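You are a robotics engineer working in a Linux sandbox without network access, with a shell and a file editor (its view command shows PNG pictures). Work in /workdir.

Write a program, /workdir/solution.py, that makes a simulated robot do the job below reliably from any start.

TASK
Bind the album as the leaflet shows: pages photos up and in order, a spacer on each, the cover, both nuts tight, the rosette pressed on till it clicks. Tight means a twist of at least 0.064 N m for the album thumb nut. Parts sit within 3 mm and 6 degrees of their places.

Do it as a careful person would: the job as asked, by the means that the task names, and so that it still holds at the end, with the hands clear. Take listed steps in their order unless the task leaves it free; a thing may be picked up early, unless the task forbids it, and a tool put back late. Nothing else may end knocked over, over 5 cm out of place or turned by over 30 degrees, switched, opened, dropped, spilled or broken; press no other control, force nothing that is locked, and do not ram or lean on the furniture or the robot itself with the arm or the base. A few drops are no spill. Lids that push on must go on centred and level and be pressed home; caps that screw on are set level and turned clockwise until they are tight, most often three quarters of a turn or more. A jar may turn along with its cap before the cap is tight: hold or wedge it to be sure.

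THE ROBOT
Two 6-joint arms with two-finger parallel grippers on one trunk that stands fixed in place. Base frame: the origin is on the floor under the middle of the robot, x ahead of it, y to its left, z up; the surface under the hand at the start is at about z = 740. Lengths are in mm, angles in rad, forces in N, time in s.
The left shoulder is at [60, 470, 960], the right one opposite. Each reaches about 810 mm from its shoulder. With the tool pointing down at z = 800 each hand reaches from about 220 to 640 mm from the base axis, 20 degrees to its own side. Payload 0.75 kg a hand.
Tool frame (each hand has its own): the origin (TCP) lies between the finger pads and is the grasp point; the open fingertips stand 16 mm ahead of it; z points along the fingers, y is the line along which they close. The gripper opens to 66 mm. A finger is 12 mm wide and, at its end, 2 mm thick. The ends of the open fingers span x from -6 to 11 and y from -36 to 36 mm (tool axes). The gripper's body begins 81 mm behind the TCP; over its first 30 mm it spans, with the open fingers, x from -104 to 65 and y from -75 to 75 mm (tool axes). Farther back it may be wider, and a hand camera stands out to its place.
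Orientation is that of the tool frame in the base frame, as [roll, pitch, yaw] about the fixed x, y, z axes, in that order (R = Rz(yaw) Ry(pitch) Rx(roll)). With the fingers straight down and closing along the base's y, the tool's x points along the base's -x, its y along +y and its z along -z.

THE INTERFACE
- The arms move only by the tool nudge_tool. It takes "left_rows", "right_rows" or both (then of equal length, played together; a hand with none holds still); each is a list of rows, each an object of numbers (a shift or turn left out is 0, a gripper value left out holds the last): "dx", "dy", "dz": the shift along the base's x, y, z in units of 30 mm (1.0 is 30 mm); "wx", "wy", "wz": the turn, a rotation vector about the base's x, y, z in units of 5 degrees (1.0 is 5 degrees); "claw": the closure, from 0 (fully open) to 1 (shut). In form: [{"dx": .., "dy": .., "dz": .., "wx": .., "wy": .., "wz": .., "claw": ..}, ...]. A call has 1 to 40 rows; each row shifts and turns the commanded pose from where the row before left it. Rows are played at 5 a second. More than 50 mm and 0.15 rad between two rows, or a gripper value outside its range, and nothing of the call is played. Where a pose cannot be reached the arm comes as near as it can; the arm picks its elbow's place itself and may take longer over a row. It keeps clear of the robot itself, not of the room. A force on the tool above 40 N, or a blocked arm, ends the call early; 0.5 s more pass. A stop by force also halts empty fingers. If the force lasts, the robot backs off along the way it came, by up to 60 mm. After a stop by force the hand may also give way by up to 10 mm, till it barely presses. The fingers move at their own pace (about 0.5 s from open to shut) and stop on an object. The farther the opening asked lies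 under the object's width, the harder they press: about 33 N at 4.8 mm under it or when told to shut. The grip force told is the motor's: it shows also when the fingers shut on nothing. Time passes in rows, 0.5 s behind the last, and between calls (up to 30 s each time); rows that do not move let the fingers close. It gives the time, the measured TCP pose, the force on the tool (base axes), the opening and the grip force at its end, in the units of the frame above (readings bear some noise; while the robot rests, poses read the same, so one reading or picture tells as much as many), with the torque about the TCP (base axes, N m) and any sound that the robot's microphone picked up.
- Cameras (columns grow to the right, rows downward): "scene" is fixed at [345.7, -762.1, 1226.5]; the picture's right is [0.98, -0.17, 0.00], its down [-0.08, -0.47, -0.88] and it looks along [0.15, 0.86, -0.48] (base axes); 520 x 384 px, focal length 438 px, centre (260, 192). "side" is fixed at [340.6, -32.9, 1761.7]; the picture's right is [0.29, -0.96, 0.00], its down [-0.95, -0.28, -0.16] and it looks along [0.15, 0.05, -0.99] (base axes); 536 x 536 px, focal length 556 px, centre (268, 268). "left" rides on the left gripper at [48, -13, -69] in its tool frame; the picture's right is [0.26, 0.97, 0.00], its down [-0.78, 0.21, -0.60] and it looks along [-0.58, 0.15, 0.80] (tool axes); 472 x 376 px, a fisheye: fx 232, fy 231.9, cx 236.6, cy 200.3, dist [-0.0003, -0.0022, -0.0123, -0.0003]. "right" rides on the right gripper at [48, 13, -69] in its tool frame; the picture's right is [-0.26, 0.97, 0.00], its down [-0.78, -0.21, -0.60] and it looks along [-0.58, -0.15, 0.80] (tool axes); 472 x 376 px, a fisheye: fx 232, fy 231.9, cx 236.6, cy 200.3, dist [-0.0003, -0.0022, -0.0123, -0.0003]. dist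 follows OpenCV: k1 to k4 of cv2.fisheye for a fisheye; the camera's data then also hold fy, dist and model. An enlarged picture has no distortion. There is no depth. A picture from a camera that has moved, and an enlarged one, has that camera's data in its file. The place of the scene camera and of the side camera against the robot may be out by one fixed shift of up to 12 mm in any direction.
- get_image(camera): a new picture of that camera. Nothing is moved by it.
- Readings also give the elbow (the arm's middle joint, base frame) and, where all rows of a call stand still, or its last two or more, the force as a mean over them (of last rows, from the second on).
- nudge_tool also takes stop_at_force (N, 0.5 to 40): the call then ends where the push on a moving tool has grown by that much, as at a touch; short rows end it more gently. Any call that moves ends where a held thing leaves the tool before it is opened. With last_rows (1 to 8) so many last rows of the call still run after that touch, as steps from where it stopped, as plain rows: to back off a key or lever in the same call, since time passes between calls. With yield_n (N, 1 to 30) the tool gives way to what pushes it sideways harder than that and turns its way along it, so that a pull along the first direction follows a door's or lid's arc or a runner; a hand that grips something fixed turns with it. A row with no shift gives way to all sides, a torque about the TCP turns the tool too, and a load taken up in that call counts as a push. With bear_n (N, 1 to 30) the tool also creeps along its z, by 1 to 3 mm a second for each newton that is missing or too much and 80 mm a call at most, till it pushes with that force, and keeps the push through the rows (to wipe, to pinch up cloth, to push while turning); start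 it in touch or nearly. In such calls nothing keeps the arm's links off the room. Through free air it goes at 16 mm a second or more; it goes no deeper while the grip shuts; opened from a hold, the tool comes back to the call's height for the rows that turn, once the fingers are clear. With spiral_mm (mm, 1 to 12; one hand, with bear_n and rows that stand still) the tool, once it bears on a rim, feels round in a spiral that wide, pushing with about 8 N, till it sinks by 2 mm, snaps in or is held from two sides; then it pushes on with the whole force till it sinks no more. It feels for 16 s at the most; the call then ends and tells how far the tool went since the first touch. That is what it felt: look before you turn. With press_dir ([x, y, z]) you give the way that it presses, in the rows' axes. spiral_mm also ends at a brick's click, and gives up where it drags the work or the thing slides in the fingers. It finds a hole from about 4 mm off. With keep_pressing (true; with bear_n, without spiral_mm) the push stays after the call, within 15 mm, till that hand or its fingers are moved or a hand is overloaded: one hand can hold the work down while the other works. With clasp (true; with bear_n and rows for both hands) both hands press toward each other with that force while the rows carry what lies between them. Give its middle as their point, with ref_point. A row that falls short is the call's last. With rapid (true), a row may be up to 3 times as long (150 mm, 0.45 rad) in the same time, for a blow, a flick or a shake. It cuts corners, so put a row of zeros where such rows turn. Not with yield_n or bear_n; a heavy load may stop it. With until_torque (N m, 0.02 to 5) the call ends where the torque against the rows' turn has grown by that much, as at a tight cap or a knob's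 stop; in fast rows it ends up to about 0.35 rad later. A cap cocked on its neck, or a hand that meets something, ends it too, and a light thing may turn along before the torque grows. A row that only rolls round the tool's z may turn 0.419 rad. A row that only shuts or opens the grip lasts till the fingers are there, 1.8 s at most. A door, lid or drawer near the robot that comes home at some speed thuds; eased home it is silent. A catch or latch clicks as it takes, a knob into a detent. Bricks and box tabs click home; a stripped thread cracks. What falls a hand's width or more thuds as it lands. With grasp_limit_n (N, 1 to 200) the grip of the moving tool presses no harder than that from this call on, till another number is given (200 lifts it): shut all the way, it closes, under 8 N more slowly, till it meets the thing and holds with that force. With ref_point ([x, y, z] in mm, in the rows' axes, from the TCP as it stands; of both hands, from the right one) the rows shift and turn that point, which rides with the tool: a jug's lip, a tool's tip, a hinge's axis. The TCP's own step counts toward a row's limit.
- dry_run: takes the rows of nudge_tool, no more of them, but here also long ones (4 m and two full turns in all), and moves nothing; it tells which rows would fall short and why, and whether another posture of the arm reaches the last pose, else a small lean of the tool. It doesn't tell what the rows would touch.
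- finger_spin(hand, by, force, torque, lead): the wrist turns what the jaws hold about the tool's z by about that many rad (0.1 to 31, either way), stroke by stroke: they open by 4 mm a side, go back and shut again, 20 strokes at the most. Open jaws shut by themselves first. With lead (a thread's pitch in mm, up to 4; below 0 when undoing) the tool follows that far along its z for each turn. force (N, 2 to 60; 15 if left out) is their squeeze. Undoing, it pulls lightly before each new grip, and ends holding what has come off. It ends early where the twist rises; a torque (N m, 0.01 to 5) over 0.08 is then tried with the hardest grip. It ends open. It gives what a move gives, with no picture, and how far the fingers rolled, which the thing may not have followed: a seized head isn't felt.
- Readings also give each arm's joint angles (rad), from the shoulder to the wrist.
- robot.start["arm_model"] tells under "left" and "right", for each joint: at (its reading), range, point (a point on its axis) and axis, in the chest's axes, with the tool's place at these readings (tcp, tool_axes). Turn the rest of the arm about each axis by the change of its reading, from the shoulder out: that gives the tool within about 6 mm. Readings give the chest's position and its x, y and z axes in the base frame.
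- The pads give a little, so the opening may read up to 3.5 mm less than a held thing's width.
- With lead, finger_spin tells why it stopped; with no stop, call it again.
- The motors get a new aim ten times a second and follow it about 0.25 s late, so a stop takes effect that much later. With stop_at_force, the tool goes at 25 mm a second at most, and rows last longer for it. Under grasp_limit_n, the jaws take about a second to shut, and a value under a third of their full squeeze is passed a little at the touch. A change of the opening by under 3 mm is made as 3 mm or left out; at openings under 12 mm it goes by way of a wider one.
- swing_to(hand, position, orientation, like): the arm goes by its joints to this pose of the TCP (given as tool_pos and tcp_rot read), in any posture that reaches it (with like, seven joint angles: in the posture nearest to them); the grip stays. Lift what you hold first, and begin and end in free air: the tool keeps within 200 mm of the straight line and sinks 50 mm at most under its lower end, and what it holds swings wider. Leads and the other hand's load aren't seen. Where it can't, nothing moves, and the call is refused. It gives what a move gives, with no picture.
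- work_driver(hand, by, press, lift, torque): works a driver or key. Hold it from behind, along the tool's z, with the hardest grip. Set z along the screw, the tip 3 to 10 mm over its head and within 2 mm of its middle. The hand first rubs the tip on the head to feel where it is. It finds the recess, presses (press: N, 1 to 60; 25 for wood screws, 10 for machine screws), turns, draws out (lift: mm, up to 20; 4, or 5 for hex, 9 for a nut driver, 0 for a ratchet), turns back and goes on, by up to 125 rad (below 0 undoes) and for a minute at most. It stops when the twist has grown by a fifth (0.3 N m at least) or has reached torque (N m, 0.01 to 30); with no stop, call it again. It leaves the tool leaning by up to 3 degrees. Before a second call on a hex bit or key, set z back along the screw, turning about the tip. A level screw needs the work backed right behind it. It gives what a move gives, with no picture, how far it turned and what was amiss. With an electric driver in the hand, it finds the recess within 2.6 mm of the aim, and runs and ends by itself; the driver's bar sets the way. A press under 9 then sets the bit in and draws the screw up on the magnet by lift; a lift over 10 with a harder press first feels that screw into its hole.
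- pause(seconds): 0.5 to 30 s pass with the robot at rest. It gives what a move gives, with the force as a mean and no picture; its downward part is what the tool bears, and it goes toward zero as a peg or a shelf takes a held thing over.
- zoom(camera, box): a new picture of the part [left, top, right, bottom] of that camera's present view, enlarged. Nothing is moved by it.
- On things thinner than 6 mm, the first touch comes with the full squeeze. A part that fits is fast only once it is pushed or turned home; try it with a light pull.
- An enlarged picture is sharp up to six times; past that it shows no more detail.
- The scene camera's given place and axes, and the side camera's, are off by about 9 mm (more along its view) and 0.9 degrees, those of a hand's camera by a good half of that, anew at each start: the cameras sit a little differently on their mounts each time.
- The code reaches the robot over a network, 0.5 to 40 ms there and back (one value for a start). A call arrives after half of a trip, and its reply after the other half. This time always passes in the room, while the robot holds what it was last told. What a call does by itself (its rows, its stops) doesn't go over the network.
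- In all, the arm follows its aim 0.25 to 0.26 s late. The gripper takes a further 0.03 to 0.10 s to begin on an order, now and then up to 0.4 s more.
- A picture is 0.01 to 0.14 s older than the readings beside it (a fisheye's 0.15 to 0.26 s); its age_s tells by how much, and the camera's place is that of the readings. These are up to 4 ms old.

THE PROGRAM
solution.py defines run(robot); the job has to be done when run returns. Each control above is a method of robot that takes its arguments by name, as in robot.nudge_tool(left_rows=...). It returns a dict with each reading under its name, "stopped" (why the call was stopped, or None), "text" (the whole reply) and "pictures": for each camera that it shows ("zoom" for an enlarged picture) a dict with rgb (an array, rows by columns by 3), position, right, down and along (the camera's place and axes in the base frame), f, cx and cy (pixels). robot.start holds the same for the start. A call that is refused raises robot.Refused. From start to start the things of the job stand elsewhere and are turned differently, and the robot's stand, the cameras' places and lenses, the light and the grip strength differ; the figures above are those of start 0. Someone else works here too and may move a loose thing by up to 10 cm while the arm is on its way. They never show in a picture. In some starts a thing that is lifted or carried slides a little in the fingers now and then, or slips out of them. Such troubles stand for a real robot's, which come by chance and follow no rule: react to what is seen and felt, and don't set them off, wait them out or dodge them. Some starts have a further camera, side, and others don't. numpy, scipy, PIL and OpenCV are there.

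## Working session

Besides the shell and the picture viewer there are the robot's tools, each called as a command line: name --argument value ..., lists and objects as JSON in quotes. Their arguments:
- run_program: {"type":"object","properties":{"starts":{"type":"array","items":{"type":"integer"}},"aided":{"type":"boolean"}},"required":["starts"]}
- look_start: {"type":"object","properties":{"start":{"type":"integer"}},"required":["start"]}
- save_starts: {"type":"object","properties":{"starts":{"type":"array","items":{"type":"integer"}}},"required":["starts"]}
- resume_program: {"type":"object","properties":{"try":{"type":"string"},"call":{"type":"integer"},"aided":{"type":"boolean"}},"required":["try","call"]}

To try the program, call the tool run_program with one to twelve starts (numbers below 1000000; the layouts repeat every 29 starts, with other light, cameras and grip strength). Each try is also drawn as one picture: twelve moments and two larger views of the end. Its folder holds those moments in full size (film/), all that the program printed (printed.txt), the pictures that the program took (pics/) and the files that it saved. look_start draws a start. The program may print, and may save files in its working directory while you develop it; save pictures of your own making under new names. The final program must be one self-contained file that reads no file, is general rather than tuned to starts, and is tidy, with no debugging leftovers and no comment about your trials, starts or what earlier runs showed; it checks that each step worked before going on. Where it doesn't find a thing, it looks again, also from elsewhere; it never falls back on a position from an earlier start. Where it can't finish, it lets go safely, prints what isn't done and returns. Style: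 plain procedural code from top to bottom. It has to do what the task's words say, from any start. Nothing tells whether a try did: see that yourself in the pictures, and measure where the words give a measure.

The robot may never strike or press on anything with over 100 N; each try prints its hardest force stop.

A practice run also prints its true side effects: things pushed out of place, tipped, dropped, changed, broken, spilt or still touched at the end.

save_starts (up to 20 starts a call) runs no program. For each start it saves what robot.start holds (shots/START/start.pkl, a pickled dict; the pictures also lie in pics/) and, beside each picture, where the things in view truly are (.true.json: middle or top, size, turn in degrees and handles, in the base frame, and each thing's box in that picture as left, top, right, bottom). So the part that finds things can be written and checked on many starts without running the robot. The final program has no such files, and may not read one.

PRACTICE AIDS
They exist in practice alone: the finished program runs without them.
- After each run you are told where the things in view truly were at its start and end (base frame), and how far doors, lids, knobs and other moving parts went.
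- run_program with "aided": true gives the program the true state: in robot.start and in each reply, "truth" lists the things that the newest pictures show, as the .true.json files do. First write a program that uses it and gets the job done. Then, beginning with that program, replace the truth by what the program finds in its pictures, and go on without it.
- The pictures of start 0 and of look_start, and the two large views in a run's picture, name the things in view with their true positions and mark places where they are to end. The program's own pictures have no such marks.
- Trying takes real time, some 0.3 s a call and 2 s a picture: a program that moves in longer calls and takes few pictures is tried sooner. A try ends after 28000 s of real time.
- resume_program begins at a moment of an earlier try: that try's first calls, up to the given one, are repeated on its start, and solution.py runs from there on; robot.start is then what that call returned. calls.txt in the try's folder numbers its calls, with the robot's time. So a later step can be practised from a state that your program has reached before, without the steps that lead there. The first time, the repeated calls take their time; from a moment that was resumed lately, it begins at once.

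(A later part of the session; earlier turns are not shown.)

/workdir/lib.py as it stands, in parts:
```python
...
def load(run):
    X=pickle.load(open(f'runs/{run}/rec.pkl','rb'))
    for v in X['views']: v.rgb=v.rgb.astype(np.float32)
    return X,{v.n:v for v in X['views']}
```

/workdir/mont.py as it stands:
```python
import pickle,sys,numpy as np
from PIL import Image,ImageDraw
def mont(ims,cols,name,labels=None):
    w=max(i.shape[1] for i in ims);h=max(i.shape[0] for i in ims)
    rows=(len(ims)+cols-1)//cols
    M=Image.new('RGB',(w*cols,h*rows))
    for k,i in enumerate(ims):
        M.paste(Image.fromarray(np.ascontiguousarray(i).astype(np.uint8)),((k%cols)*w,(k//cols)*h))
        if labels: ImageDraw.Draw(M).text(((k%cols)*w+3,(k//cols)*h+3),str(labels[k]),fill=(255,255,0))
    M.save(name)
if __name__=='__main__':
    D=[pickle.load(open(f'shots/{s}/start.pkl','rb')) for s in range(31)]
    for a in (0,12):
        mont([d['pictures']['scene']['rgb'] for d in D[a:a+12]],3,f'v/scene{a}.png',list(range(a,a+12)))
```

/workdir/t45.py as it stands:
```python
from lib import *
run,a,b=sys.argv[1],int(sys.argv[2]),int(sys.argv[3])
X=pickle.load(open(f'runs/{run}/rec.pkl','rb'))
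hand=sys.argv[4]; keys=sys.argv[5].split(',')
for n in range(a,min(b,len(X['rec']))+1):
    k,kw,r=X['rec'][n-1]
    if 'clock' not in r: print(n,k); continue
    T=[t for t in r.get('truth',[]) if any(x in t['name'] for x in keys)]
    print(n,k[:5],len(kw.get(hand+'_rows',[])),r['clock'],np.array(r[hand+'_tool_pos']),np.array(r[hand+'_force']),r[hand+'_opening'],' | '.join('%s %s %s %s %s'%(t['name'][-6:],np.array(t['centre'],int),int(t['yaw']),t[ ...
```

```bash
cd /workdir; awk '/stack_up front cover/{f=1} f' runs/034_start19/printed.txt | cut -c1-150 | head -120
```

```text
CHECKPOINT stack_up front cover call 321 real 1350
  plan nut 7.4 right (39, np.float64(0.0), 0) -37.0 None
  sight nut 1.0 [ 0.9 -1.4  5.2  1.8 -3.6  0. ]
  pick nut [ 0.2 -0.9  0.1 -2.7  0.1 -5.8] [-0.2 -0.2 -0.5 -2.1  4.1 -1.1] 17.3
  locate right 357 0.92 0.1 [-3.6  4.8 -0.2  7.  10.9  1.9]
  hold 1.0 [ 0.3  0.   0.  -0.2  0.1  0. ] 17.3
  post 0.94 [0.6 0.2 0. ] 12
  above [-0.1 -1.5  4.6 -4.1  3.6 -0.7]
  hold 1.0 [ 0.   0.  -0.   0.2 -0.  -0. ] 17.3
  hold 1.0 [-0.5 -0.  -0.   1.1 -0.9  0. ] 17.2
  in [ 0.6  0.5 -1.7  7.2 -3.7 -5.1]
  started [-0.12  1.77 -2.7 ] [545  22 788] -141 2 | [505   1 766] -90 2 |
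  nut 1.0 [0.7 0.4] 35.7 [-564.4   -1.3] [545  21 788] -141 0 | [505   1 765] -90 0 |
   shut [ 0. -2. -3.] 16.9  turn 32.0 0.01 880.1 [545  21 788] -174 1 | [505   1 765] -90 1 |
   shut [ 1. -2. -3.] 16.9  turn 32.0 -0.08 887.5 [545  21 788] 154 0 | [505   1 765] -90 0 |
   shut [ 0. -1. -2.] 16.9  turn 33.0 -0.05 894.8 [544  21 788] 123 0 | [505   1 765] -90 0 |
   shut [ 0. -0. -2.] 16.9  turn 33.0 -0.06 902.0 [544  22 788] 93 2 | [504   1 766] -90 2 |
   shut [-0. -1. -2.] 16.9  turn 32.0 -0.07 909.4 [544  22 788] 63 2 | [504   1 766] -90 2 |
   shut [-1.  0. -2.] 17.0  turn 32.0 -0.02 916.9 [544  22 788] 33 2 | [504   1 766] -90 2 |
   shut [-1.  0. -2.] 17.0  turn 32.0 -0.05 924.2 [544  22 788] 3 2 | [504   1 766] -90 2 |
   shut [-0.  0. -2.] 17.0  turn 32.0 0.04 931.6 [544  23 788] -27 3 | [504   2 766] -90 3 |
  nut 1.0 [-0. -0.] 34.9 [-562.7   -0.9] [544  21 788] -27 0 | [504   1 765] -90 0 |
   shut [ 1. -1. -3.] 17.0  turn 32.0 -0.03 942.7 [543  21 788] -57 1 | [503   1 765] -90 1 |
   shut [ 0. -1. -3.] 17.0  turn 32.0 0.01 950.6 [543  22 788] -87 1 | [503   1 765] -90 1 |
   shut [ 0. -1. -2.] 17.0  turn 32.0 -0.05 958.0 [543  22 788] -117 2 | [503   1 765] -90 2 |
   shut [-0. -0. -3.] 16.9  turn 32.0 -0.03 965.5 [542  22 787] -147 2 | [502   2 766] -90 2 |
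   shut [-0. -0. -2.] 16.9  turn 32.0 -0.02 973.0 [542  22 787] -177 2 | [502   1 766] -90 2 |
   shut [-0. -0. -3.] 17.0  turn 32.0 0.04 980.4 [542  22 787] 153 2 | [502   2 766] -90 2 |
   shut [-0.  0. -2.] 17.0  turn 31.0 0.01 987.8 [542  23 788] 124 3 | [502   2 766] -90 3 |
   shut [-1.  1. -2.] 17.0  turn 32.0 -0.02 995.2 [542  24 788] 94 5 | [502   2 768] -90 5 |
  nut 1.0 [-0.  0.] 34.6 [-560.9   -1.1] [542  21 787] 94 0 | [502   1 765] -90 0 |
   shut [ 1. -1. -2.] 17.0  turn 32.0 -0.07 1004.7 [541  21 787] 63 0 | [501   1 765] -90 0 |
   shut [ 0. -1. -2.] 17.0  turn 33.0 -0.13 1010.6 [541  21 787] 32 0 | [501   1 765] -90 0 |
   shut [ 0. -1. -2.] 16.9  turn 33.0 -0.04 1016.6 [541  21 787] 2 0 | [501   1 765] -90 0 |
   shut [ 0. -1. -3.] 17.0  turn 32.0 -0.03 1022.5 [541  21 787] -28 1 | [501   1 765] -90 1 |
   shut [ 0. -1. -3.] 17.0  turn 32.0 -0.01 1028.9 [540  22 787] -57 1 | [500   1 765] -90 1 |
   shut [-1.  0. -3.] 17.0  turn 32.0 -0.02 1034.6 [541  23 787] -87 2 | [501   2 766] -90 2 |
   shut [-1. -1. -3.] 16.9  turn 32.0 -0.02 1040.5 [540  22 787] -117 2 | [500   1 766] -90 2 |
   shut [ 0. -1. -3.] 16.9  turn 32.0 -0.02 1046.6 [540  22 787] -147 2 | [500   2 766] -90 2 |
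  nut 1.0 [0.1 0. ] 34.0 [-559.2   -0.6] [540  21 787] -147 0 | [500   1 765] -90 0 |
   shut [ 1. -1. -2.] 17.0  turn 32.0 -0.07 1056.3 [539  21 786] -178 0 | [499   1 765] -90 0 |
   shut [ 0. -1. -2.] 17.0  turn 32.0 -0.03 1062.2 [539  22 786] 152 1 | [499   1 765] -90 1 |
   shut [ 0. -1. -3.] 17.0  turn 32.0 -0.0 1068.2 [539  22 786] 123 1 | [499   1 765] -90 1 |
   shut [ 0. -1. -3.] 17.0  turn 32.0 -0.02 1074.0 [539  22 787] 93 2 | [499   1 766] -90 2 |
   shut [-0. -0. -3.] 17.0  turn 32.0 -0.03 1080.0 [538  21 786] 64 1 | [499   1 765] -90 1 |
   shut [-0. -1. -3.] 17.0  turn 32.0 -0.06 1086.1 [538  22 786] 33 1 | [498   1 765] -90 1 |
   shut [-0. -1. -3.] 17.0  turn 32.0 -0.08 1092.2 [538  22 786] 4 1 | [498   1 765] -90 1 |
   shut [-1. -1. -3.] 17.0  turn 32.0 -0.02 1098.1 [538  22 786] -27 1 | [498   1 765] -90 1 |
  nut 1.0 [-0. -0.] 33.4 [-557.5    0.1] [538  21 786] -27 0 | [498   1 765] -90 0 |
   shut [ 1. -1. -3.] 17.2  turn 36.0 -0.11 1107.7 [538  21 786] -61 0 | [498   1 765] -90 0 |
   shut [ 0. -2. -3.] 17.2  turn 35.0 -0.09 1113.8 [537  21 786] -97 0 | [497   1 765] -90 0 |
   shut [ 1. -2. -3.] 17.2  turn 35.0 -0.05 1120.0 [537  21 786] -133 0 | [497   1 765] -90 0 |
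   shut [-0. -1. -2.] 17.0  turn 36.0 -0.08 1126.1 [537  21 786] -169 0 | [497   1 765] -90 0 |
   shut [-1. -1. -2.] 17.0  turn 35.0 -0.17 1132.3 [537  21 786] 156 0 | [497   1 765] -90 0 |
   shut [ 0. -2. -2.] 17.0  turn 35.0 -0.05 1138.5 [537  21 786] 122 0 | [497   1 765] -90 0 |
   shut [-1. -1. -2.] 17.2  turn 35.0 -0.05 1144.9 [537  21 785] 88 0 | [497   1 765] -90 0 |
   shut [-1. -2. -2.] 17.3  turn 36.0 -0.05 1150.9 [537  22 785] 53 1 | [497   1 765] -90 1 |
  nut 1.0 [0. 0.] 32.8 [-556.3    0.2] [537  21 785] 53 0 | [497   1 765] -90 0 |
   shut [ 1. -2. -3.] 17.2  turn 36.0 -0.08 1160.8 [537  21 785] 17 0 | [497   1 765] -90 0 |
   shut [ 0. -1. -2.] 17.0  turn 35.0 -0.04 1167.1 [536  21 785] -20 1 | [496   1 765] -90 1 |
   shut [-0. -1. -3.] 17.0  turn 35.0 -0.12 1173.1 [536  22 785] -55 1 | [496   1 765] -90 1 |
   shut [ 0. -0. -2.] 17.0  turn 35.0 0.03 1179.2 [535  22 785] -87 1 | [495   1 765] -90 1 |
  nut 1.0 [-0.  -0.1] 32.5 [-554.9    1. ] [535  21 785] -87 0 | [495   1 765] -90 0 |
  tight? 4.04 0.77 32.8 -0.037
   shut [-8. 11.  4.] 8.7  nut 0 [0. 0.] 33.0 [-554.8    1. ] [535  20 785] 161 0 | [496   0 765] -90 0 |
  LOOK FOR nut [-30.  44.  43.]
  found nut True 1.0 [-14.6  19.5  34. ] [-0.  0.]
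  nut 1.0 [-0.4  0.3] 32.1 [-554.5    1.4] [536  20 785] 165 0 | [496   0 765] -90 0 |
   shut [ 1. -1. -4.] 17.2  turn 39.0 -0.12 1228.5 [535  21 785] 125 0 | [495   1 765] -90 0 |
   shut [ 1. -1. -4.] 17.0  turn 38.0 -0.04 1235.2 [535  20 785] 83 0 | [495   0 765] -90 0 |
   shut [ 1. -1. -4.] 17.0  turn 39.0 -0.04 1241.8 [535  21 785] 46 0 | [495   1 765] -90 0 |
   shut [ 1. -1. -4.] 17.2  turn 39.0 -0.06 1248.4 [535  21 785] 8 1 | [495   1 765] -90 0 |
   shut [ 1. -0. -4.] 17.2  turn 39.0 -0.09 1255.2 [535  21 784] -32 1 | [495   1 765] -90 0 |
   shut [ 1. -0. -4.] 17.0  turn 38.0 0.02 1261.8 [535  21 784] -71 1 | [495   1 765] -90 0 |
   shut [ 1. -0. -4.] 17.2  turn 38.0 0.02 1268.5 [535  21 784] -105 0 | [495   1 765] -90 0 |
  nut 1.0 [-0.1  0.3] 31.4 [-554.1    1.3] [535  21 784] -105 0 | [495   1 765] -90 0 |
   shut [ 1. -2. -4.] 17.2  turn 39.0 -0.07 1278.5 [535  21 784] -143 0 | [495   1 765] -90 0 |
   shut [ 1. -1. -4.] 17.2  turn 38.0 -0.06 1285.2 [535  21 784] 178 0 | [495   1 765] -90 0 |
   shut [ 1. -1. -4.] 17.0  turn 39.0 -0.04 1292.0 [535  21 784] 139 1 | [495   1 765] -90 1 |
   shut [ 1. -1. -4.] 17.2  turn 39.0 -0.01 1298.8 [535  21 784] 101 0 | [495   1 765] -90 0 |
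   shut [ 1. -0. -4.] 17.2  turn 39.0 -0.04 1305.9 [535  21 784] 62 1 | [495   1 765] -90 1 |
   shut [ 1. -1. -4.] 17.0  turn 38.0 -0.05 1312.6 [535  22 784] 22 1 | [495   1 765] -90 1 |
   shut [ 1. -0. -4.] 17.0  turn 39.0 -0.06 1319.3 [535  21 784] -15 1 | [495   1 765] -90 1 |
  nut 1.0 [0.  0.1] 30.7 [-553.9    0.9] [535  21 784] -15 0 | [495   1 765] -90 0 |
   shut [ 1. -2. -4.] 17.2  turn 39.0 -0.09 1329.7 [535  21 784] -53 0 | [495   1 765] -90 0 |
   shut [ 1. -2. -4.] 17.2  turn 38.0 0.07 1336.3 [535  22 784] -94 1 | [495   1 765] -90 1 |
   shut [ 1. -1. -4.] 17.0  turn 38.0 0.02 1342.9 [534  21 783] -105 0 | [494   1 765] -90 0 |
   shut [ 1. -1. -4.] 17.2  turn 38.0 0.05 1349.6 [534  21 783] -105 0 | [494   1 765] -90 0 |
   shut [ 1. -1. -4.] 17.2  turn 38.0 0.06 1356.3 [534  21 783] -105 0 | [494   1 765] -90 0 |
   shut [ 1. -1. -4.] 17.2  turn 38.0 0.03 1362.8 [534  21 783] -105 0 | [494   1 765] -90 0 |
   shut [ 1. -1. -4.] 17.2  turn 38.0 -0.02 1369.3 [534  21 783] -105 0 | [494   1 765] -90 0 |
  nut 1.0 [-0.3 -0.2] 30.4 [-553.2    1.2] [534  21 783] -104 0 | [494   1 765] -90 0 |
   shut [ 1. -2. -4.] 17.2  turn 38.0 0.06 1379.3 [533  21 783] -105 0 | [493   1 765] -90 0 |
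   shut [ 1. -1. -4.] 17.2  turn 38.0 0.01 1386.4 [533  21 783] -105 0 | [493   1 765] -90 0 |
   shut [ 1. -1. -4.] 17.2  turn 39.0 0.02 1393.0 [533  21 784] -105 0 | [493   1 765] -90 0 |
   shut [ 1. -1. -4.] 17.2  turn 38.0 0.06 1399.8 [533  22 783] -105 0 | [493   2 765] -90 0 |
   shut [ 1. -0. -4.] 17.2  turn 38.0 0.05 1406.3 [533  21 783] -104 0 | [493   1 765] -90 0 |
   shut [ 1. -1. -4.] 17.2  turn 38.0 0.07 1413.0 [533  22 783] -105 0 | [493   2 765] -90 0 |
   shut [ 1. -1. -4.] 17.2  turn 38.0 0.05 1419.5 [532  22 784] -104 0 | [492   2 765] -90 0 |
  nut 1.0 [-0.3 -0. ] 30.6 [-552.     0.8] [532  22 783] -104 0 | [492   2 765] -90 0 |
   shut [ 1. -2. -4.] 17.2  turn 38.0 -0.03 1429.8 [532  22 784] -105 0 | [492   2 765] -90 0 |
   shut [-0. -1. -4.] 17.2  turn 39.0 -0.07 1436.4 [532  22 784] -104 0 | [492   2 765] -90 0 |
   shut [ 1. -1. -4.] 17.2  turn 38.0 0.04 1442.9 [532  22 783] -104 0 | [492   2 765] -90 0 |
   shut [ 1. -1. -4.] 17.2  turn 38.0 0.07 1449.4 [532  22 783] -105 0 | [492   2 765] -90 0 |
   shut [ 1. -1. -4.] 17.2  turn 38.0 0.1 1456.2 [532  22 783] -104 0 | [492   2 765] -90 0 |
   shut [ 1. -1. -4.] 17.2  turn 38.0 0.03 1462.4 [531  22 783] -104 0 | [491   2 765] -90 0 |
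   shut [ 1. -1. -4.] 17.2  turn 38.0 0.04 1468.9 [531  22 783] -104 0 | [491   2 765] -90 0 |
  nut 0.98 [0.1 0. ] 30.0 [-550.7    0.6] [531  22 783] -104 0 | [491   2 765] -90 0 |
   shut [ 1. -1. -4.] 17.2  turn 38.0 0.02 1479.1 [531  22 783] -104 0 | [491   2 765] -90 0 |
   shut [ 1. -1. -4.] 17.2  turn 38.0 0.04 1485.3 [531  22 784] -104 0 | [491   2 765] -90 0 |
   shut [ 1. -1. -4.] 17.2  turn 38.0 0.0 1491.9 [531  22 783] -104 0 | [491   2 765] -90 0 |
   shut [ 1. -1. -4.] 17.2  turn 38.0 0.03 1498.4 [531  22 783] -104 0 | [491   2 765] -90 0 |
  nut 1.0 [-0.1 -0. ] 30.5 [-550.1    0.8] [530  23 783] -104 0 | [491   2 765] -90 0 |
  tight? 4.14 0.0 30.5 0.028
   shut [ 1. -1. -4.] 17.2  turn 38.0 0.02 1508.6 [530  23 783] -104 0 | [490   2 765] -90 0 |
   shut [ 1. -1. -4.] 17.2  turn 38.0 0.03 1516.0 [530  23 783] -104 0 | [490   2 765] -90 0 |
   shut [ 1. -1. -4.] 17.2  turn 38.0 0.13 1522.6 [530  23 783] -104 0 | [490   3 765] -90 0 |
   shut [ 1. -1. -4.] 17.2  turn 38.0 0.05 1529.2 [530  23 783] -104 0 | [490   3 765] -90 0 |
  nut 1.0 [ 0. -0.] 30.3 [-549.3    1. ] [530  23 783] -104 0 | [490   3 765] -90 0 |
  tight? 4.57 0.14 30.3 0.036
```

```bash
cd /workdir; awk '/stack_up front cover/{f=1} f' runs/034_start19/printed.txt | cut -c1-150 | sed -n '121,190p'; python3 - <<'EOF'
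from lib import *
X,V=load('034_start19')
for n,(k,kw,r) in enumerate(X['rec'],1):
    if 'clock' in r and (1178<r['clock']<1225):
        print(n,k,len(kw.get('right_rows',[])),r['clock'],r['right_tool_pos'],r['right_tcp_rot'],r['right_joint angles'],r['right_opening'])
EOF
```

```text
   shut [ 7. -5.  0.] 9.4  locate right 322 0.96 0.09 [-3.8  2.3  0.7  7.7  6.9  3.2]
  nut 0.64 [-5.6 -1.7] 35.4 [-550.3    0.5] [506  25 786] -100 4 | [464   6 769] -92 4 |
  LOOK FOR nut [-10.  18.  37.]
  found nut False 1.0 [-55.3  32.2   2.2] [-0.  0.]
  plan nut 19.8 left (36, np.float64(0.0), 0) -90.0 None
  locate left 261 0.93 0.08 [ -1.5  -5.1   2.2 -15.    2.4   0.6]
  sight nut 0.42 [-2.4 -1.9  0.   3.3 -4.1 -0. ]
  sight nut 0.28 [ -0.7 -19.2   6.   -7.8  -3.4   0. ]
  sight nut 0.25 [ -1.1 -19.6   0.9  -4.2  -5.2   0. ]
  sight nut 0.25 [ -1.6 -20.1  -4.3  -1.3  -5.2   0. ]
  LOOK FOR nut [-56.  26.  35.]
  found nut True 1.0 [-56.1  18.2  23.1] [-0.  4.]
  plan nut 37.5 left (18, np.float64(-2.97), 0) -90.0 (array([-125.,   72.,    0.]), np.float64(0.0))
  sight nut 1.0 [ 0.1  1.1  0.7  8.5 10.   0. ]
  pick nut [ -1.   -1.5   1.3 -12.5  -4.7   0.6] [ -0.9  -1.2   1.4 -11.4  -4.6  -0.6] 17.2
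   [call 637 nudge_tool] stopped in row 37 (left hand): the held thing left the tool; the commanded pose is now the measured one
  LOOK FOR nut [-97.  37.  73.]
  found nut True 0.98 [-115.5   30.5   36.4] [-0.  5.]
  plan nut 4.7 left (36, np.float64(0.0), 0) -23.0 None
  sight nut 1.0 [ -1.8   2.8   3.7 -12.7  -5.7   0. ]
  pick nut [-14.4   8.1 -29.4   6.8  38.9  17. ] [-14.4   7.2 -29.3  16.8  30.9   1.9] 29.0
  plan nut 11.2 left (36, np.float64(0.0), 0) -30.0 None
  sight nut 0.3 [-1.7  2.3  1.7 -4.4 -2.6  0. ]
  LOOK FOR nut [-113.   29.   28.]
  found nut True 1.0 [-136.6   36.5   23.4] [-0.  3.]
  plan nut 4.7 left (36, np.float64(0.0), 0) -23.0 None
  sight nut 0.32 [11.3 -1.6  6.4  2.  -0.8  0. ]
  sight nut 0.32 [10.8 -5.8  1.2 -7.4 -4.  -0. ]
  sight nut 0.32 [11.  -6.5 -3.6 -6.6 -3.9  0. ]
  sight nut 0.3 [-0.1  0.3 -1.1  2.2  0.3 -0. ]
  LOOK FOR nut [-134.   35.   37.]
  found nut True 1.0 [-134.3   35.8   23.2] [0. 2.]
  plan nut 5.2 left (39, np.float64(0.0), 0) -22.0 None
  sight nut 0.32 [  3.8  -2.2   7.2 -10.5  -3.    0. ]
  sight nut 0.32 [ 4.  -2.2  1.2 -4.8  0.4  0. ]
  sight nut 0.28 [ 4.1 -1.2  1.2  0.4  7.8  0. ]
  sight nut 0.25 [ 4.5 -2.5 -4.4 -2.9 -1.3  0. ]
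  LOOK FOR nut [-130.   31.   36.]
  found nut False 1.0 [-127.5    0.3    1.7] [0. 1.]
  plan nut 14.5 left (31, np.float64(0.0), 0) -15.0 None
  sight nut 0 [0. 0. 0. 0. 0. 0.]
  LOOK FOR nut [-119.   -6.   40.]
  found nut True 0.95 [-138.    37.7   32.1] [0. 2.]
  plan nut 4.6 left (36, np.float64(0.0), 0) -15.0 None
  sight nut 0.32 [  5.7 -14.9   6.3  -6.5  -8.1   0. ]
  sight nut 0.38 [ 0.3  2.3 -0.4 -2.4  1.6 -0. ]
  sight nut 0.3 [  6.5 -18.   -3.8  -3.8  -8.5   0. ]
  sight nut 0.28 [  6.4 -12.6   0.4  -1.5  -0.2   0. ]
  LOOK FOR nut [-139.   43.   37.]
  found nut True 1.0 [-136.5   35.7   23.1] [0. 2.]
  plan nut 5.2 left (39, np.float64(0.0), 0) -15.0 None
  sight nut 0.35 [ 1.7  0.4  1.5 -6.1  0.8  0. ]
  sight nut 0.35 [ 1.8  0.3  1.5 -5.1 -4.3  0. ]
  sight nut 0.32 [ 5.  -0.6  6.3  3.7 -2.1  0. ]
  sight nut 0.28 [ 1.9  0.8 -4.2 -2.1 -1.5  0. ]
  LOOK FOR nut [-130.   29.   36.]
  found nut False 0.98 [-130.1    0.8    1.7] [0. 2.]
  plan nut 15.1 left (36, np.float64(0.0), 0) -7.0 None
  sight nut 0 [0. 0. 0. 0. 0. 0.]
  LOOK FOR nut [-120.   -6.   44.]
  found nut True 0.98 [-146.4   41.1   35. ] [0. 2.]
Stopped: the nut could not be picked up
Not done: nut, nut, rosette
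calls 721 real 8277 08:23 10:41 
......................................................................................................................................................
445 nudge_tool 10 1179.2 [528.0, 17.9, 790.8] [3.131, -0.67, 0.915] [0.785, 0.981, 0.0, 1.038, 0.157, 0.459, 2.897] 17.0
446 nudge_tool 2 1181.4 [528.1, 18.1, 791.0] [3.131, -0.672, 0.915] [0.785, 0.981, 0.0, 1.038, 0.157, 0.457, 2.899] 32.0
447 swing_to 0 1182.4 [528.1, 18.0, 790.9] [3.131, -0.672, 0.915] [0.785, 0.981, 0.0, 1.038, 0.157, 0.457, 2.899] 32.0
449 nudge_tool 40 1192.0 [507.2, 40.8, 798.1] [-2.454, 0.032, -0.792] [0.86, 0.969, 0.0, 1.044, -0.066, 0.442, -1.429] 27.7
450 nudge_tool 19 1196.8 [518.9, 28.7, 798.2] [3.124, -0.688, 0.777] [0.845, 0.965, 0.0, 1.051, -0.14, 0.442, -2.964] 8.7
451 nudge_tool 2 1198.8 [508.3, 38.6, 798.9] [3.131, -0.689, 0.791] [0.866, 0.965, 0.0, 1.051, -0.138, 0.442, -2.96] 31.6
452 swing_to 0 1199.8 [508.1, 39.0, 798.7] [3.128, -0.693, 0.792] [0.867, 0.965, 0.0, 1.052, -0.145, 0.438, -2.953] 32.0
454 nudge_tool 2 1202.2 [496.1, 49.7, 799.4] [3.135, -0.695, 0.81] [0.89, 0.963, 0.0, 1.052, -0.14, 0.436, -2.953] 65.5
455 nudge_tool 14 1205.8 [495.3, 49.9, 843.2] [3.131, -0.691, 0.811] [0.892, 0.89, 0.0, 1.042, -0.12, 0.524, -2.978] 66.0
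456 swing_to 0 1206.9 [495.2, 50.0, 843.2] [3.133, -0.691, 0.813] [0.892, 0.89, 0.0, 1.042, -0.119, 0.525, -2.979] 66.0
458 nudge_tool 15 1211.5 [494.8, 50.1, 895.5] [3.136, -0.688, 0.809] [0.892, 0.822, 0.0, 0.99, -0.096, 0.646, -3.004] 66.0
459 swing_to 0 1212.5 [495.1, 50.0, 895.0] [3.133, -0.689, 0.813] [0.892, 0.82, 0.0, 0.993, -0.098, 0.642, -3.004] 66.0
461 nudge_tool 18 1217.8 [527.2, 19.5, 800.2] [3.133, -0.691, 0.054] [0.958, 1.168, 0.0, 0.635, -0.654, 0.984, -1.962] 40.0
462 swing_to 0 1218.8 [527.1, 19.4, 800.1] [3.133, -0.691, 0.054] [0.958, 1.168, 0.0, 0.635, -0.656, 0.983, -1.962] 40.0
463 nudge_tool 2 1220.2 [527.1, 19.8, 801.5] [3.136, -0.691, 0.052] [0.958, 1.168, 0.0, 0.63, -0.653, 0.986, -1.963] 32.0
464 swing_to 0 1221.2 [526.6, 20.0, 801.1] [3.14, -0.69, 0.05] [0.958, 1.168, 0.0, 0.63, -0.649, 0.986, -1.963] 32.0
```

```bash
cd /workdir; for f in runs/03[34]_*/printed.txt; do awk -v f=$f '/^  post /{p=1; printf "\n%s %s", substr(f,6,11), $0; next} p&&/^  (above|in|started)/{printf " | %s", substr($0,3,26)} /started|LOOK/{p=0}' $f; done | sed 's/  */ /g'
```

```text
033_start1/ post 0.96 [ 0.2 -0.6 0. ] 21 | above [-0.6 0.8 6. 1.6 | in False [ 0.2 0.4 -2.4 | started [ 1.74 0.83 -2.7 
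033_start1/ post 0.9 [0.4 0.4 0. ] 14 | above [ 0.4 -1.3 4.7 -3.5 | in False [ 0.4 0.1 -0.1 | started [-1.15 0.11 -1.22
033_start11 post 0.94 [-0.2 -0.2 0. ] 26 | above [0.2 0.9 5.3 1. 3.1 | in False [ 0.4 0.3 -1.5 | started [ 2.26 1.56 -2.2 
033_start11 post 0.89 [0.6 0.4 0. ] 31 | above [ 0.6 -0.6 5.5 -4.4 | in False [-0.5 -0.7 -1.5 | started [ 0.35 1.49 -2.35
033_start13 post 0.94 [-0.4 -0.6 0. ] 18 | above [ 0.1 -1.5 4.4 -2.8 | in False [ 0.9 0.7 -1.6 | started [-0.79 1.71 -3.13
033_start27 post 0.94 [-0.4 -0.2 0. ] 21 | above [-0. 0.1 7. 1.1 | in False [ 0.3 0.2 -1.7 | started [ 2.33 1.85 -1.61
033_start27 post 0.81 [-0.8 0.4 0. ] 31 | above [-0.7 0.5 3.9 2.3 | in False [ 0.6 -0.6 -1.7 - | started [ 1.34 2.69 -2.71
033_start3/ post 0.93 [-0.2 -0.6 0. ] 12 | above [ 0.4 -1.5 4.7 -5.8 | in False [ 0.3 0.6 -2.1 | started [-0.02 1.76 -3.63
033_start6/ post 0.95 [-0.2 0. 0. ] 21 | above [-0.8 -0.1 4.6 -2.7 | in False [-0.2 -0.2 -1. | started [ 0.09 0.98 -1.87
033_start6/ post 0.9 [0.4 0. 0. ] 13 | above [ 1.4 -1.5 6.3 -1.5 | in False [ 0.2 0.7 -0.3 - | started [-1.73 2.36 -1.55
034_start19 post 0.94 [0.6 0.2 0. ] 12 | above [-0.1 -1.5 4.6 -4.1 | in [ 0.6 0.5 -1.7 7.2 -3 | started [-0.12 1.77 -2.7 
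034_start32 post 0.93 [0.2 0.2 0. ] 12 | above [-0.5 -2. 4. -8.6 | in [-0.3 1. -0.1 6.8 -1 | started [ 0.55 0.26 -5.1 
034_start4/ post 0.95 [0.2 0.2 0. ] 22 | above [ 0.6 0.7 6.4 0. | in [ 0.2 -0. -1.6 -1.1 0 | started [ 3.71 1.92 -2.92
034_start4/ post 0.93 [0.4 0. 0. ] 13 | above [-2. -0.3 2.8 -4.3 | in [-0.1 -0.6 -1.4 0.6 1 | started [-1.27 1.44 -3.33
034_start42 post 0.73 [ 0.6 -1.2 0. ] 18 | above [-1. -0.4 5.7 -1.9
034_start45 post 0.93 [0.2 0. 0. ] 8 | above [ 0.6 0.5 6. -1.3 | in [-0.1 0.4 -1.6 -1.8 3 | started [ 1.37 0.67 -1.84
034_start5/ post 0.93 [0. 0.2 0. ] 12 | above [-0.3 1. 5.6 1.2 | in [ 1.2 -0.5 -1.7 -1.5 1 | started [ 1.89 -0.02 -3.1 
034_start5/ post 0.9 [0.4 0.8 0. ] 15 | above [ 0.9 -1.9 5.2 -1.6 | in [ 0.1 0.6 -1.1 1.2 -1 | started [-0.15 1.47 -1.92
034_start9/ post 0.94 [0. 0.2 0. ] 22 | above [ 0.3 0.9 7.2 -2.1 | in [ 0.2 -0.1 -1.1 4.4 -2 | started [ 1.53 1.15 -1.99
034_start9/ post 0.93 [0.4 0.4 0. ] 15 | above [-0.8 -2.2 0. -8.1
```

```bash
cd /workdir; sed -n 36,100p runs/034_start35/printed.txt | cut -c1-170 | sed 's/np.float64//g'; python3 t45.py 034_start35 92 135 left "red alb,back" | cut -c1-190 | grep -v "get_im\|swing"
```

```text
  posts 0.74 0.93 [[39.6, 20.2], [-40.2, 20.8]]
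  seated 0.99 [1.  0.8] [-0.1  0.8  1.  -6.3  3.2 -0.3]
CHECKPOINT stack_up red page call 65 real 177
  plan spacer 6.0 right (31, 0, 0) 0.0 (array([-125.,  -64.,    0.]), (0.0))
  sight spacer 0.97 [ 0.2 -0.2 -0.8  3.2 -5.7 -1. ]
  pick spacer [-1.   0.8  0.6 -1.7  5.2 -1.6] [-1.4 -0.3  0.1 -6.2  9.  -2.5] 15.2
  release [-0.7  0.5  4.   1.7  0.5  1.8]
  plan spacer 0.0 left (31, 0, 0) 0.0 None
  sight spacer 1.0 [  0.1   1.1  -0.6  -4.5 -14.9  -2.1]
  pick spacer [ 0.5  1.1 -1.  -1.5 -0.7 -2.5] [ 0.5  1.7 -0.4  2.6 -1.3 -1.7] 14.8
   [call 86 nudge_tool] stopped in row 16 (left hand): the held thing left the tool; the commanded pose is now the measured one
  LOOK FOR spacer [-66.   3.  68.]
  found spacer True 1.0 [-68.2  -2.3   9.2] [-0.  4.]
  posts 0.74 0.81 [[39.8, 20.0], [-39.6, 20.6]]
  NOT SEEN [((0.85), array([5.1, 0.9])), ((0.76), array([37.6,  3.6]))]
  plan spacer 71.9 left (10, -34, 0) -0.0 None
  sight spacer 0.97 [ -0.3  -0.1  -1.2  -0.8 -12.2   4.7]
  pick spacer [ -7.7  -6.2  -2.9  -7.6   0.2 -16.4] [ -8.6 -10.3  -3.2  -8.1  -9.3 -40.8] 17.4
  LOOK FOR spacer [-81.  21.  57.]
  NOLOCK left
  found spacer True 1.0 [-52.9  10.3  13.4] [-0. 14.]
  NOLOCK left
  posts 0.62 0.0 [[44.2, 20.2], [-35.0, 15.8]]
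  NOT SEEN [((0.67), array([29.9,  2.8])), ((0.65), array([29.8,  2.6]))]
  plan spacer 36.1 left (31, 0, 0) -0.0 None
  locate left 295 0.87 0.15 [-1.6  5.8  0.9  2.1 -0.3  0.5]
  sight spacer 0.95 [  -2.9    4.9    0.2 -110.6  -13.9    1.7]
  pick spacer [-3.6  0.8 -6.3  7.1 12.8  0. ] [-3.   0.9 -5.7  8.2 11.4 -0.8] 0.0
  plan spacer 13.7 left (25, 0, 0) -0.0 None
  sight spacer 0.82 [  6.6  -5.6   2.5 126.5 -21.3 115.3]
  pick spacer [1.2 0.3 1.3 3.7 1.6 6. ] [0.7 0.2 0.6 3.  3.9 6. ] 14.8
  hold 0.96 [-3.8  0.7 -3.1 -1.6 -2.7 -9.5] 14.8
  above [-0.6 -1.2  6.9 -6.3 -0.2  1.7]
  hold 0.96 [ -0.1  -0.1   0.2  -0.8 -15.2   2.9] 14.8
  hold 1.0 [  0.1   0.    0.3   1.  -21.3  -1.3] 14.8
  in [  2.8  -3.8   4.9  -1.9 -40.1  -9.5]
  hold 0.96 [ -0.6  -0.5  -2.9   0.6 -81.7  15.9] 14.8
  above [-1.2 -1.1  7.6 -1.1  0.4 -2.6]
  hold 1.0 [ 1.1  0.1  1.   1.1 43.9 -9.6] 14.8
  hold 1.0 [ -0.1  -0.1  -0.1   0.1 -57.7  -1.2] 14.8
  in [  3.1  -3.3   2.3  -7.5 -72.9  -3.6]
  hold 0.98 [ 0.6 -0.3 -2.1 -1.2 -9.8  1.4] 14.8
  above [-1.4 -1.3  5.3  3.6  1.1 -1.7]
  hold 1.0 [ -0.4   0.    0.8   0.1 -15.5   4.6] 14.8
  hold 0.98 [  0.3   0.    0.3  -1.4 -87.6   1.7] 14.8
  in [  2.7  -1.6   0.9  -8.1 -96.2   4.3]
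  hold 1.0 [-0.   0.1  0.4 -1.  11.4 -3.2] 14.8
  above [-1.1 -1.8  5.3  0.9  1.5 -2.4]
  hold 0.98 [  0.    0.    0.7   0.3 -15.2   4.7] 15.2
  hold 0.96 [   1.3   -0.7   -2.3   -3.4 -280.1   13.5] 15.2
  in [   0.2   -0.4   -7.3   -3.9 -277.8   16.3]
  hold 0.9 [ 0.1  0.2  0.5 -0.  -6.2  1.8] 15.2
  release [  4.4  -4.5  16.8 -14.2 -21.8  -1.9]
  posts 0.22 0.01 [[45.0, 25.0], [-45.0, 25.0]]
  NOT SEEN [((0.64), array([5.4, 5.4])), ((0.62), array([30. ,  4.4]))]
  plan spacer 9.6 left (31, 0, 0) 6.0 None
  sight spacer 0.65 [-0.6 -9.9  7.2  5.8 81.3 43.5]
  sight spacer 0.64 [  0.1 -10.9   5.8 -89.6  59.8  47.5]
  sight spacer 0.59 [ -0.  -10.8   5.4   3.2  65.3  50.7]
  sight spacer 0.58 [  4.5 -13.6  -0.4  -5.5  71.9  84.8]
  sight spacer 0.59 [  0.8 -11.1   3.1  94.1  56.9  61.4]
  sight spacer 0.53 [ 11.8   2.2  -1.6   4.  -23.2  -1.2]
  sight spacer 0.44 [  6.1  21.9  -4.1  97.9  57.9 137.1]
  sight spacer 0.27 [ -7.4  17.6 -10.7  -6.6  22.3  85.2]
  LOOK FOR spacer [-50.  15.  38.]
93 nudge 10 209.2 [461.3  49.  822.8] [-0.2 -0.1 -0.6] 65.5 m page [505  51 751] -90 0 [749 754] |  cover [505  50 765] -90 0 [746 784]
96 nudge 16 215.4 [451.4  45.6 793.5] [ 2.8 -3.5  0.1] 65.5 m page [505  51 751] -90 0 [749 754] |  cover [505  50 765] -90 0 [746 784]
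99 nudge 10 219.0 [456.7  51.3 777.9] [-1.7  4.5  0.8] 30.0 m page [507  47 751] -90 0 [749 754] |  cover [506  47 765] -90 0 [746 784]
100 nudge 11 221.7 [457.1  51.  771.3] [1.4 0.4 3.8] 30.0 m page [507  47 751] -90 0 [749 754] |  cover [506  47 765] -90 0 [746 784]
101 nudge 10 224.2 [457.3  50.9 771.1] [1.5 1.1 6.2] 30.3 m page [507  47 751] -90 0 [749 754] |  cover [506  47 765] -90 0 [746 784]
102 nudge 10 226.7 [457.4  50.8 771.1] [1.1 2.2 6.6] 30.0 m page [507  47 751] -90 0 [749 754] |  cover [506  47 765] -90 0 [746 784]
103 nudge 2 232.4 [458.5  54.8 771.4] [-2.1  5.6  8.4] 17.4 m page [508  46 751] -90 0 [749 754] |  cover [507  45 765] -90 0 [746 784]
104 nudge 17 236.4 [472.6  67.3 818.2] [-0.6  0.3 -0.5] 3.7 m page [520  51 792] -90 7 [782 802] |  cover [521  51 805] -90 7 [779 831]
106 nudge 2 238.5 [472.3  67.4 818.3] [-2.7  2.1 -1.8] 65.9 m page [519  51 757] -90 0 [755 760] |  cover [518  51 771] -90 0 [752 790]
107 nudge 13 241.6 [472.1  67.4 851.6] [-5.   5.3 -0.8] 65.9 m page [519  51 757] -90 0 [755 760] |  cover [518  51 771] -90 0 [752 790]
110 nudge 13 248.6 [461.   48.9 824.9] [0.6 0.6 0.2] 65.9 m page [519  51 757] -90 0 [755 760] |  cover [518  51 771] -90 0 [752 790]
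113 nudge 14 254.4 [493.1  63.  795. ] [ 0.2  0.2 -0.7] 65.9 m page [519  51 757] -90 0 [755 760] |  cover [518  51 771] -90 0 [752 790]
116 nudge 10 258.0 [492.5  58.8 778.9] [-1.   1.7 -1.4] 30.0 m page [519  51 757] -90 0 [755 760] |  cover [518  51 771] -90 0 [752 790]
117 nudge 9 260.4 [494.6  55.8 777.3] [-1.   1.3  3.7] 29.6 m page [521  49 757] -90 0 [755 760] |  cover [520  48 771] -90 0 [752 789]
118 nudge 8 262.6 [495.1  55.4 777.6] [ 1.7 -0.7  1.7] 30.0 m page [521  48 757] -90 0 [755 760] |  cover [521  48 771] -90 0 [752 789]
119 nudge 8 265.0 [495.1  55.4 777.6] [ 1.  -1.1  2. ] 30.0 m page [521  48 757] -90 0 [755 760] |  cover [521  48 771] -90 0 [752 789]
120 nudge 2 270.7 [494.5  55.4 776.8] [0.7 0.  0.7] 0.0 m page [524  45 763] -83 15 [751 775] |  cover [522  48 776] -84 15 [748 804]
121 nudge 2 271.8 [494.8  55.5 776.8] [ 0.7 -1.2  1.1] 30.0 m page [524  43 755] -82 3 [749 762] |  cover [523  43 769] -83 3 [746 791]
122 nudge 19 277.4 [492.5  66.8 793.3] [-0.7  1.2 -0.5] 65.9 m page [524  43 755] -82 3 [749 762] |  cover [523  43 769] -83 3 [746 791]
125 nudge 10 280.9 [497.9  52.6 781.1] [-2.9  3.9  0.2] 30.0 m page [524  43 755] -82 3 [749 762] |  cover [523  43 769] -83 3 [746 791]
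126 nudge 8 283.1 [498.6  50.5 773.1] [-1.1  0.2 -0.3] 30.0 m page [524  43 755] -82 3 [749 762] |  cover [523  43 769] -83 3 [746 791]
127 nudge 2 284.4 [499.   50.5 773.9] [-1.6  3.3  0. ] 14.8 m page [524  46 755] -84 4 [749 762] |  cover [523  46 769] -84 4 [746 792]
128 nudge 19 288.8 [491.7  60.  812.2] [-4.2  4.5  0. ] 14.8 m page [524  47 755] -84 3 [749 762] |  cover [523  47 769] -84 3 [746 791]
131 nudge 16 293.8 [498.3  58.3 807.3] [-0.9  1.  -0.6] 14.8 m page [524  47 755] -84 3 [749 762] |  cover [523  47 769] -84 3 [746 791]
133 nudge 40 303.1 [501.6  56.  805.4] [-6.1  6.5 12.2] 14.8 m page [525  45 755] -84 4 [749 762] |  cover [524  46 769] -84 4 [746 791]
134 nudge 14 306.5 [501.9  55.2 805. ] [ 2.9 -2.5  6.3] 14.8 m page [526  44 756] -84 4 [749 762] |  cover [525  45 769] -84 4 [746 792]
```

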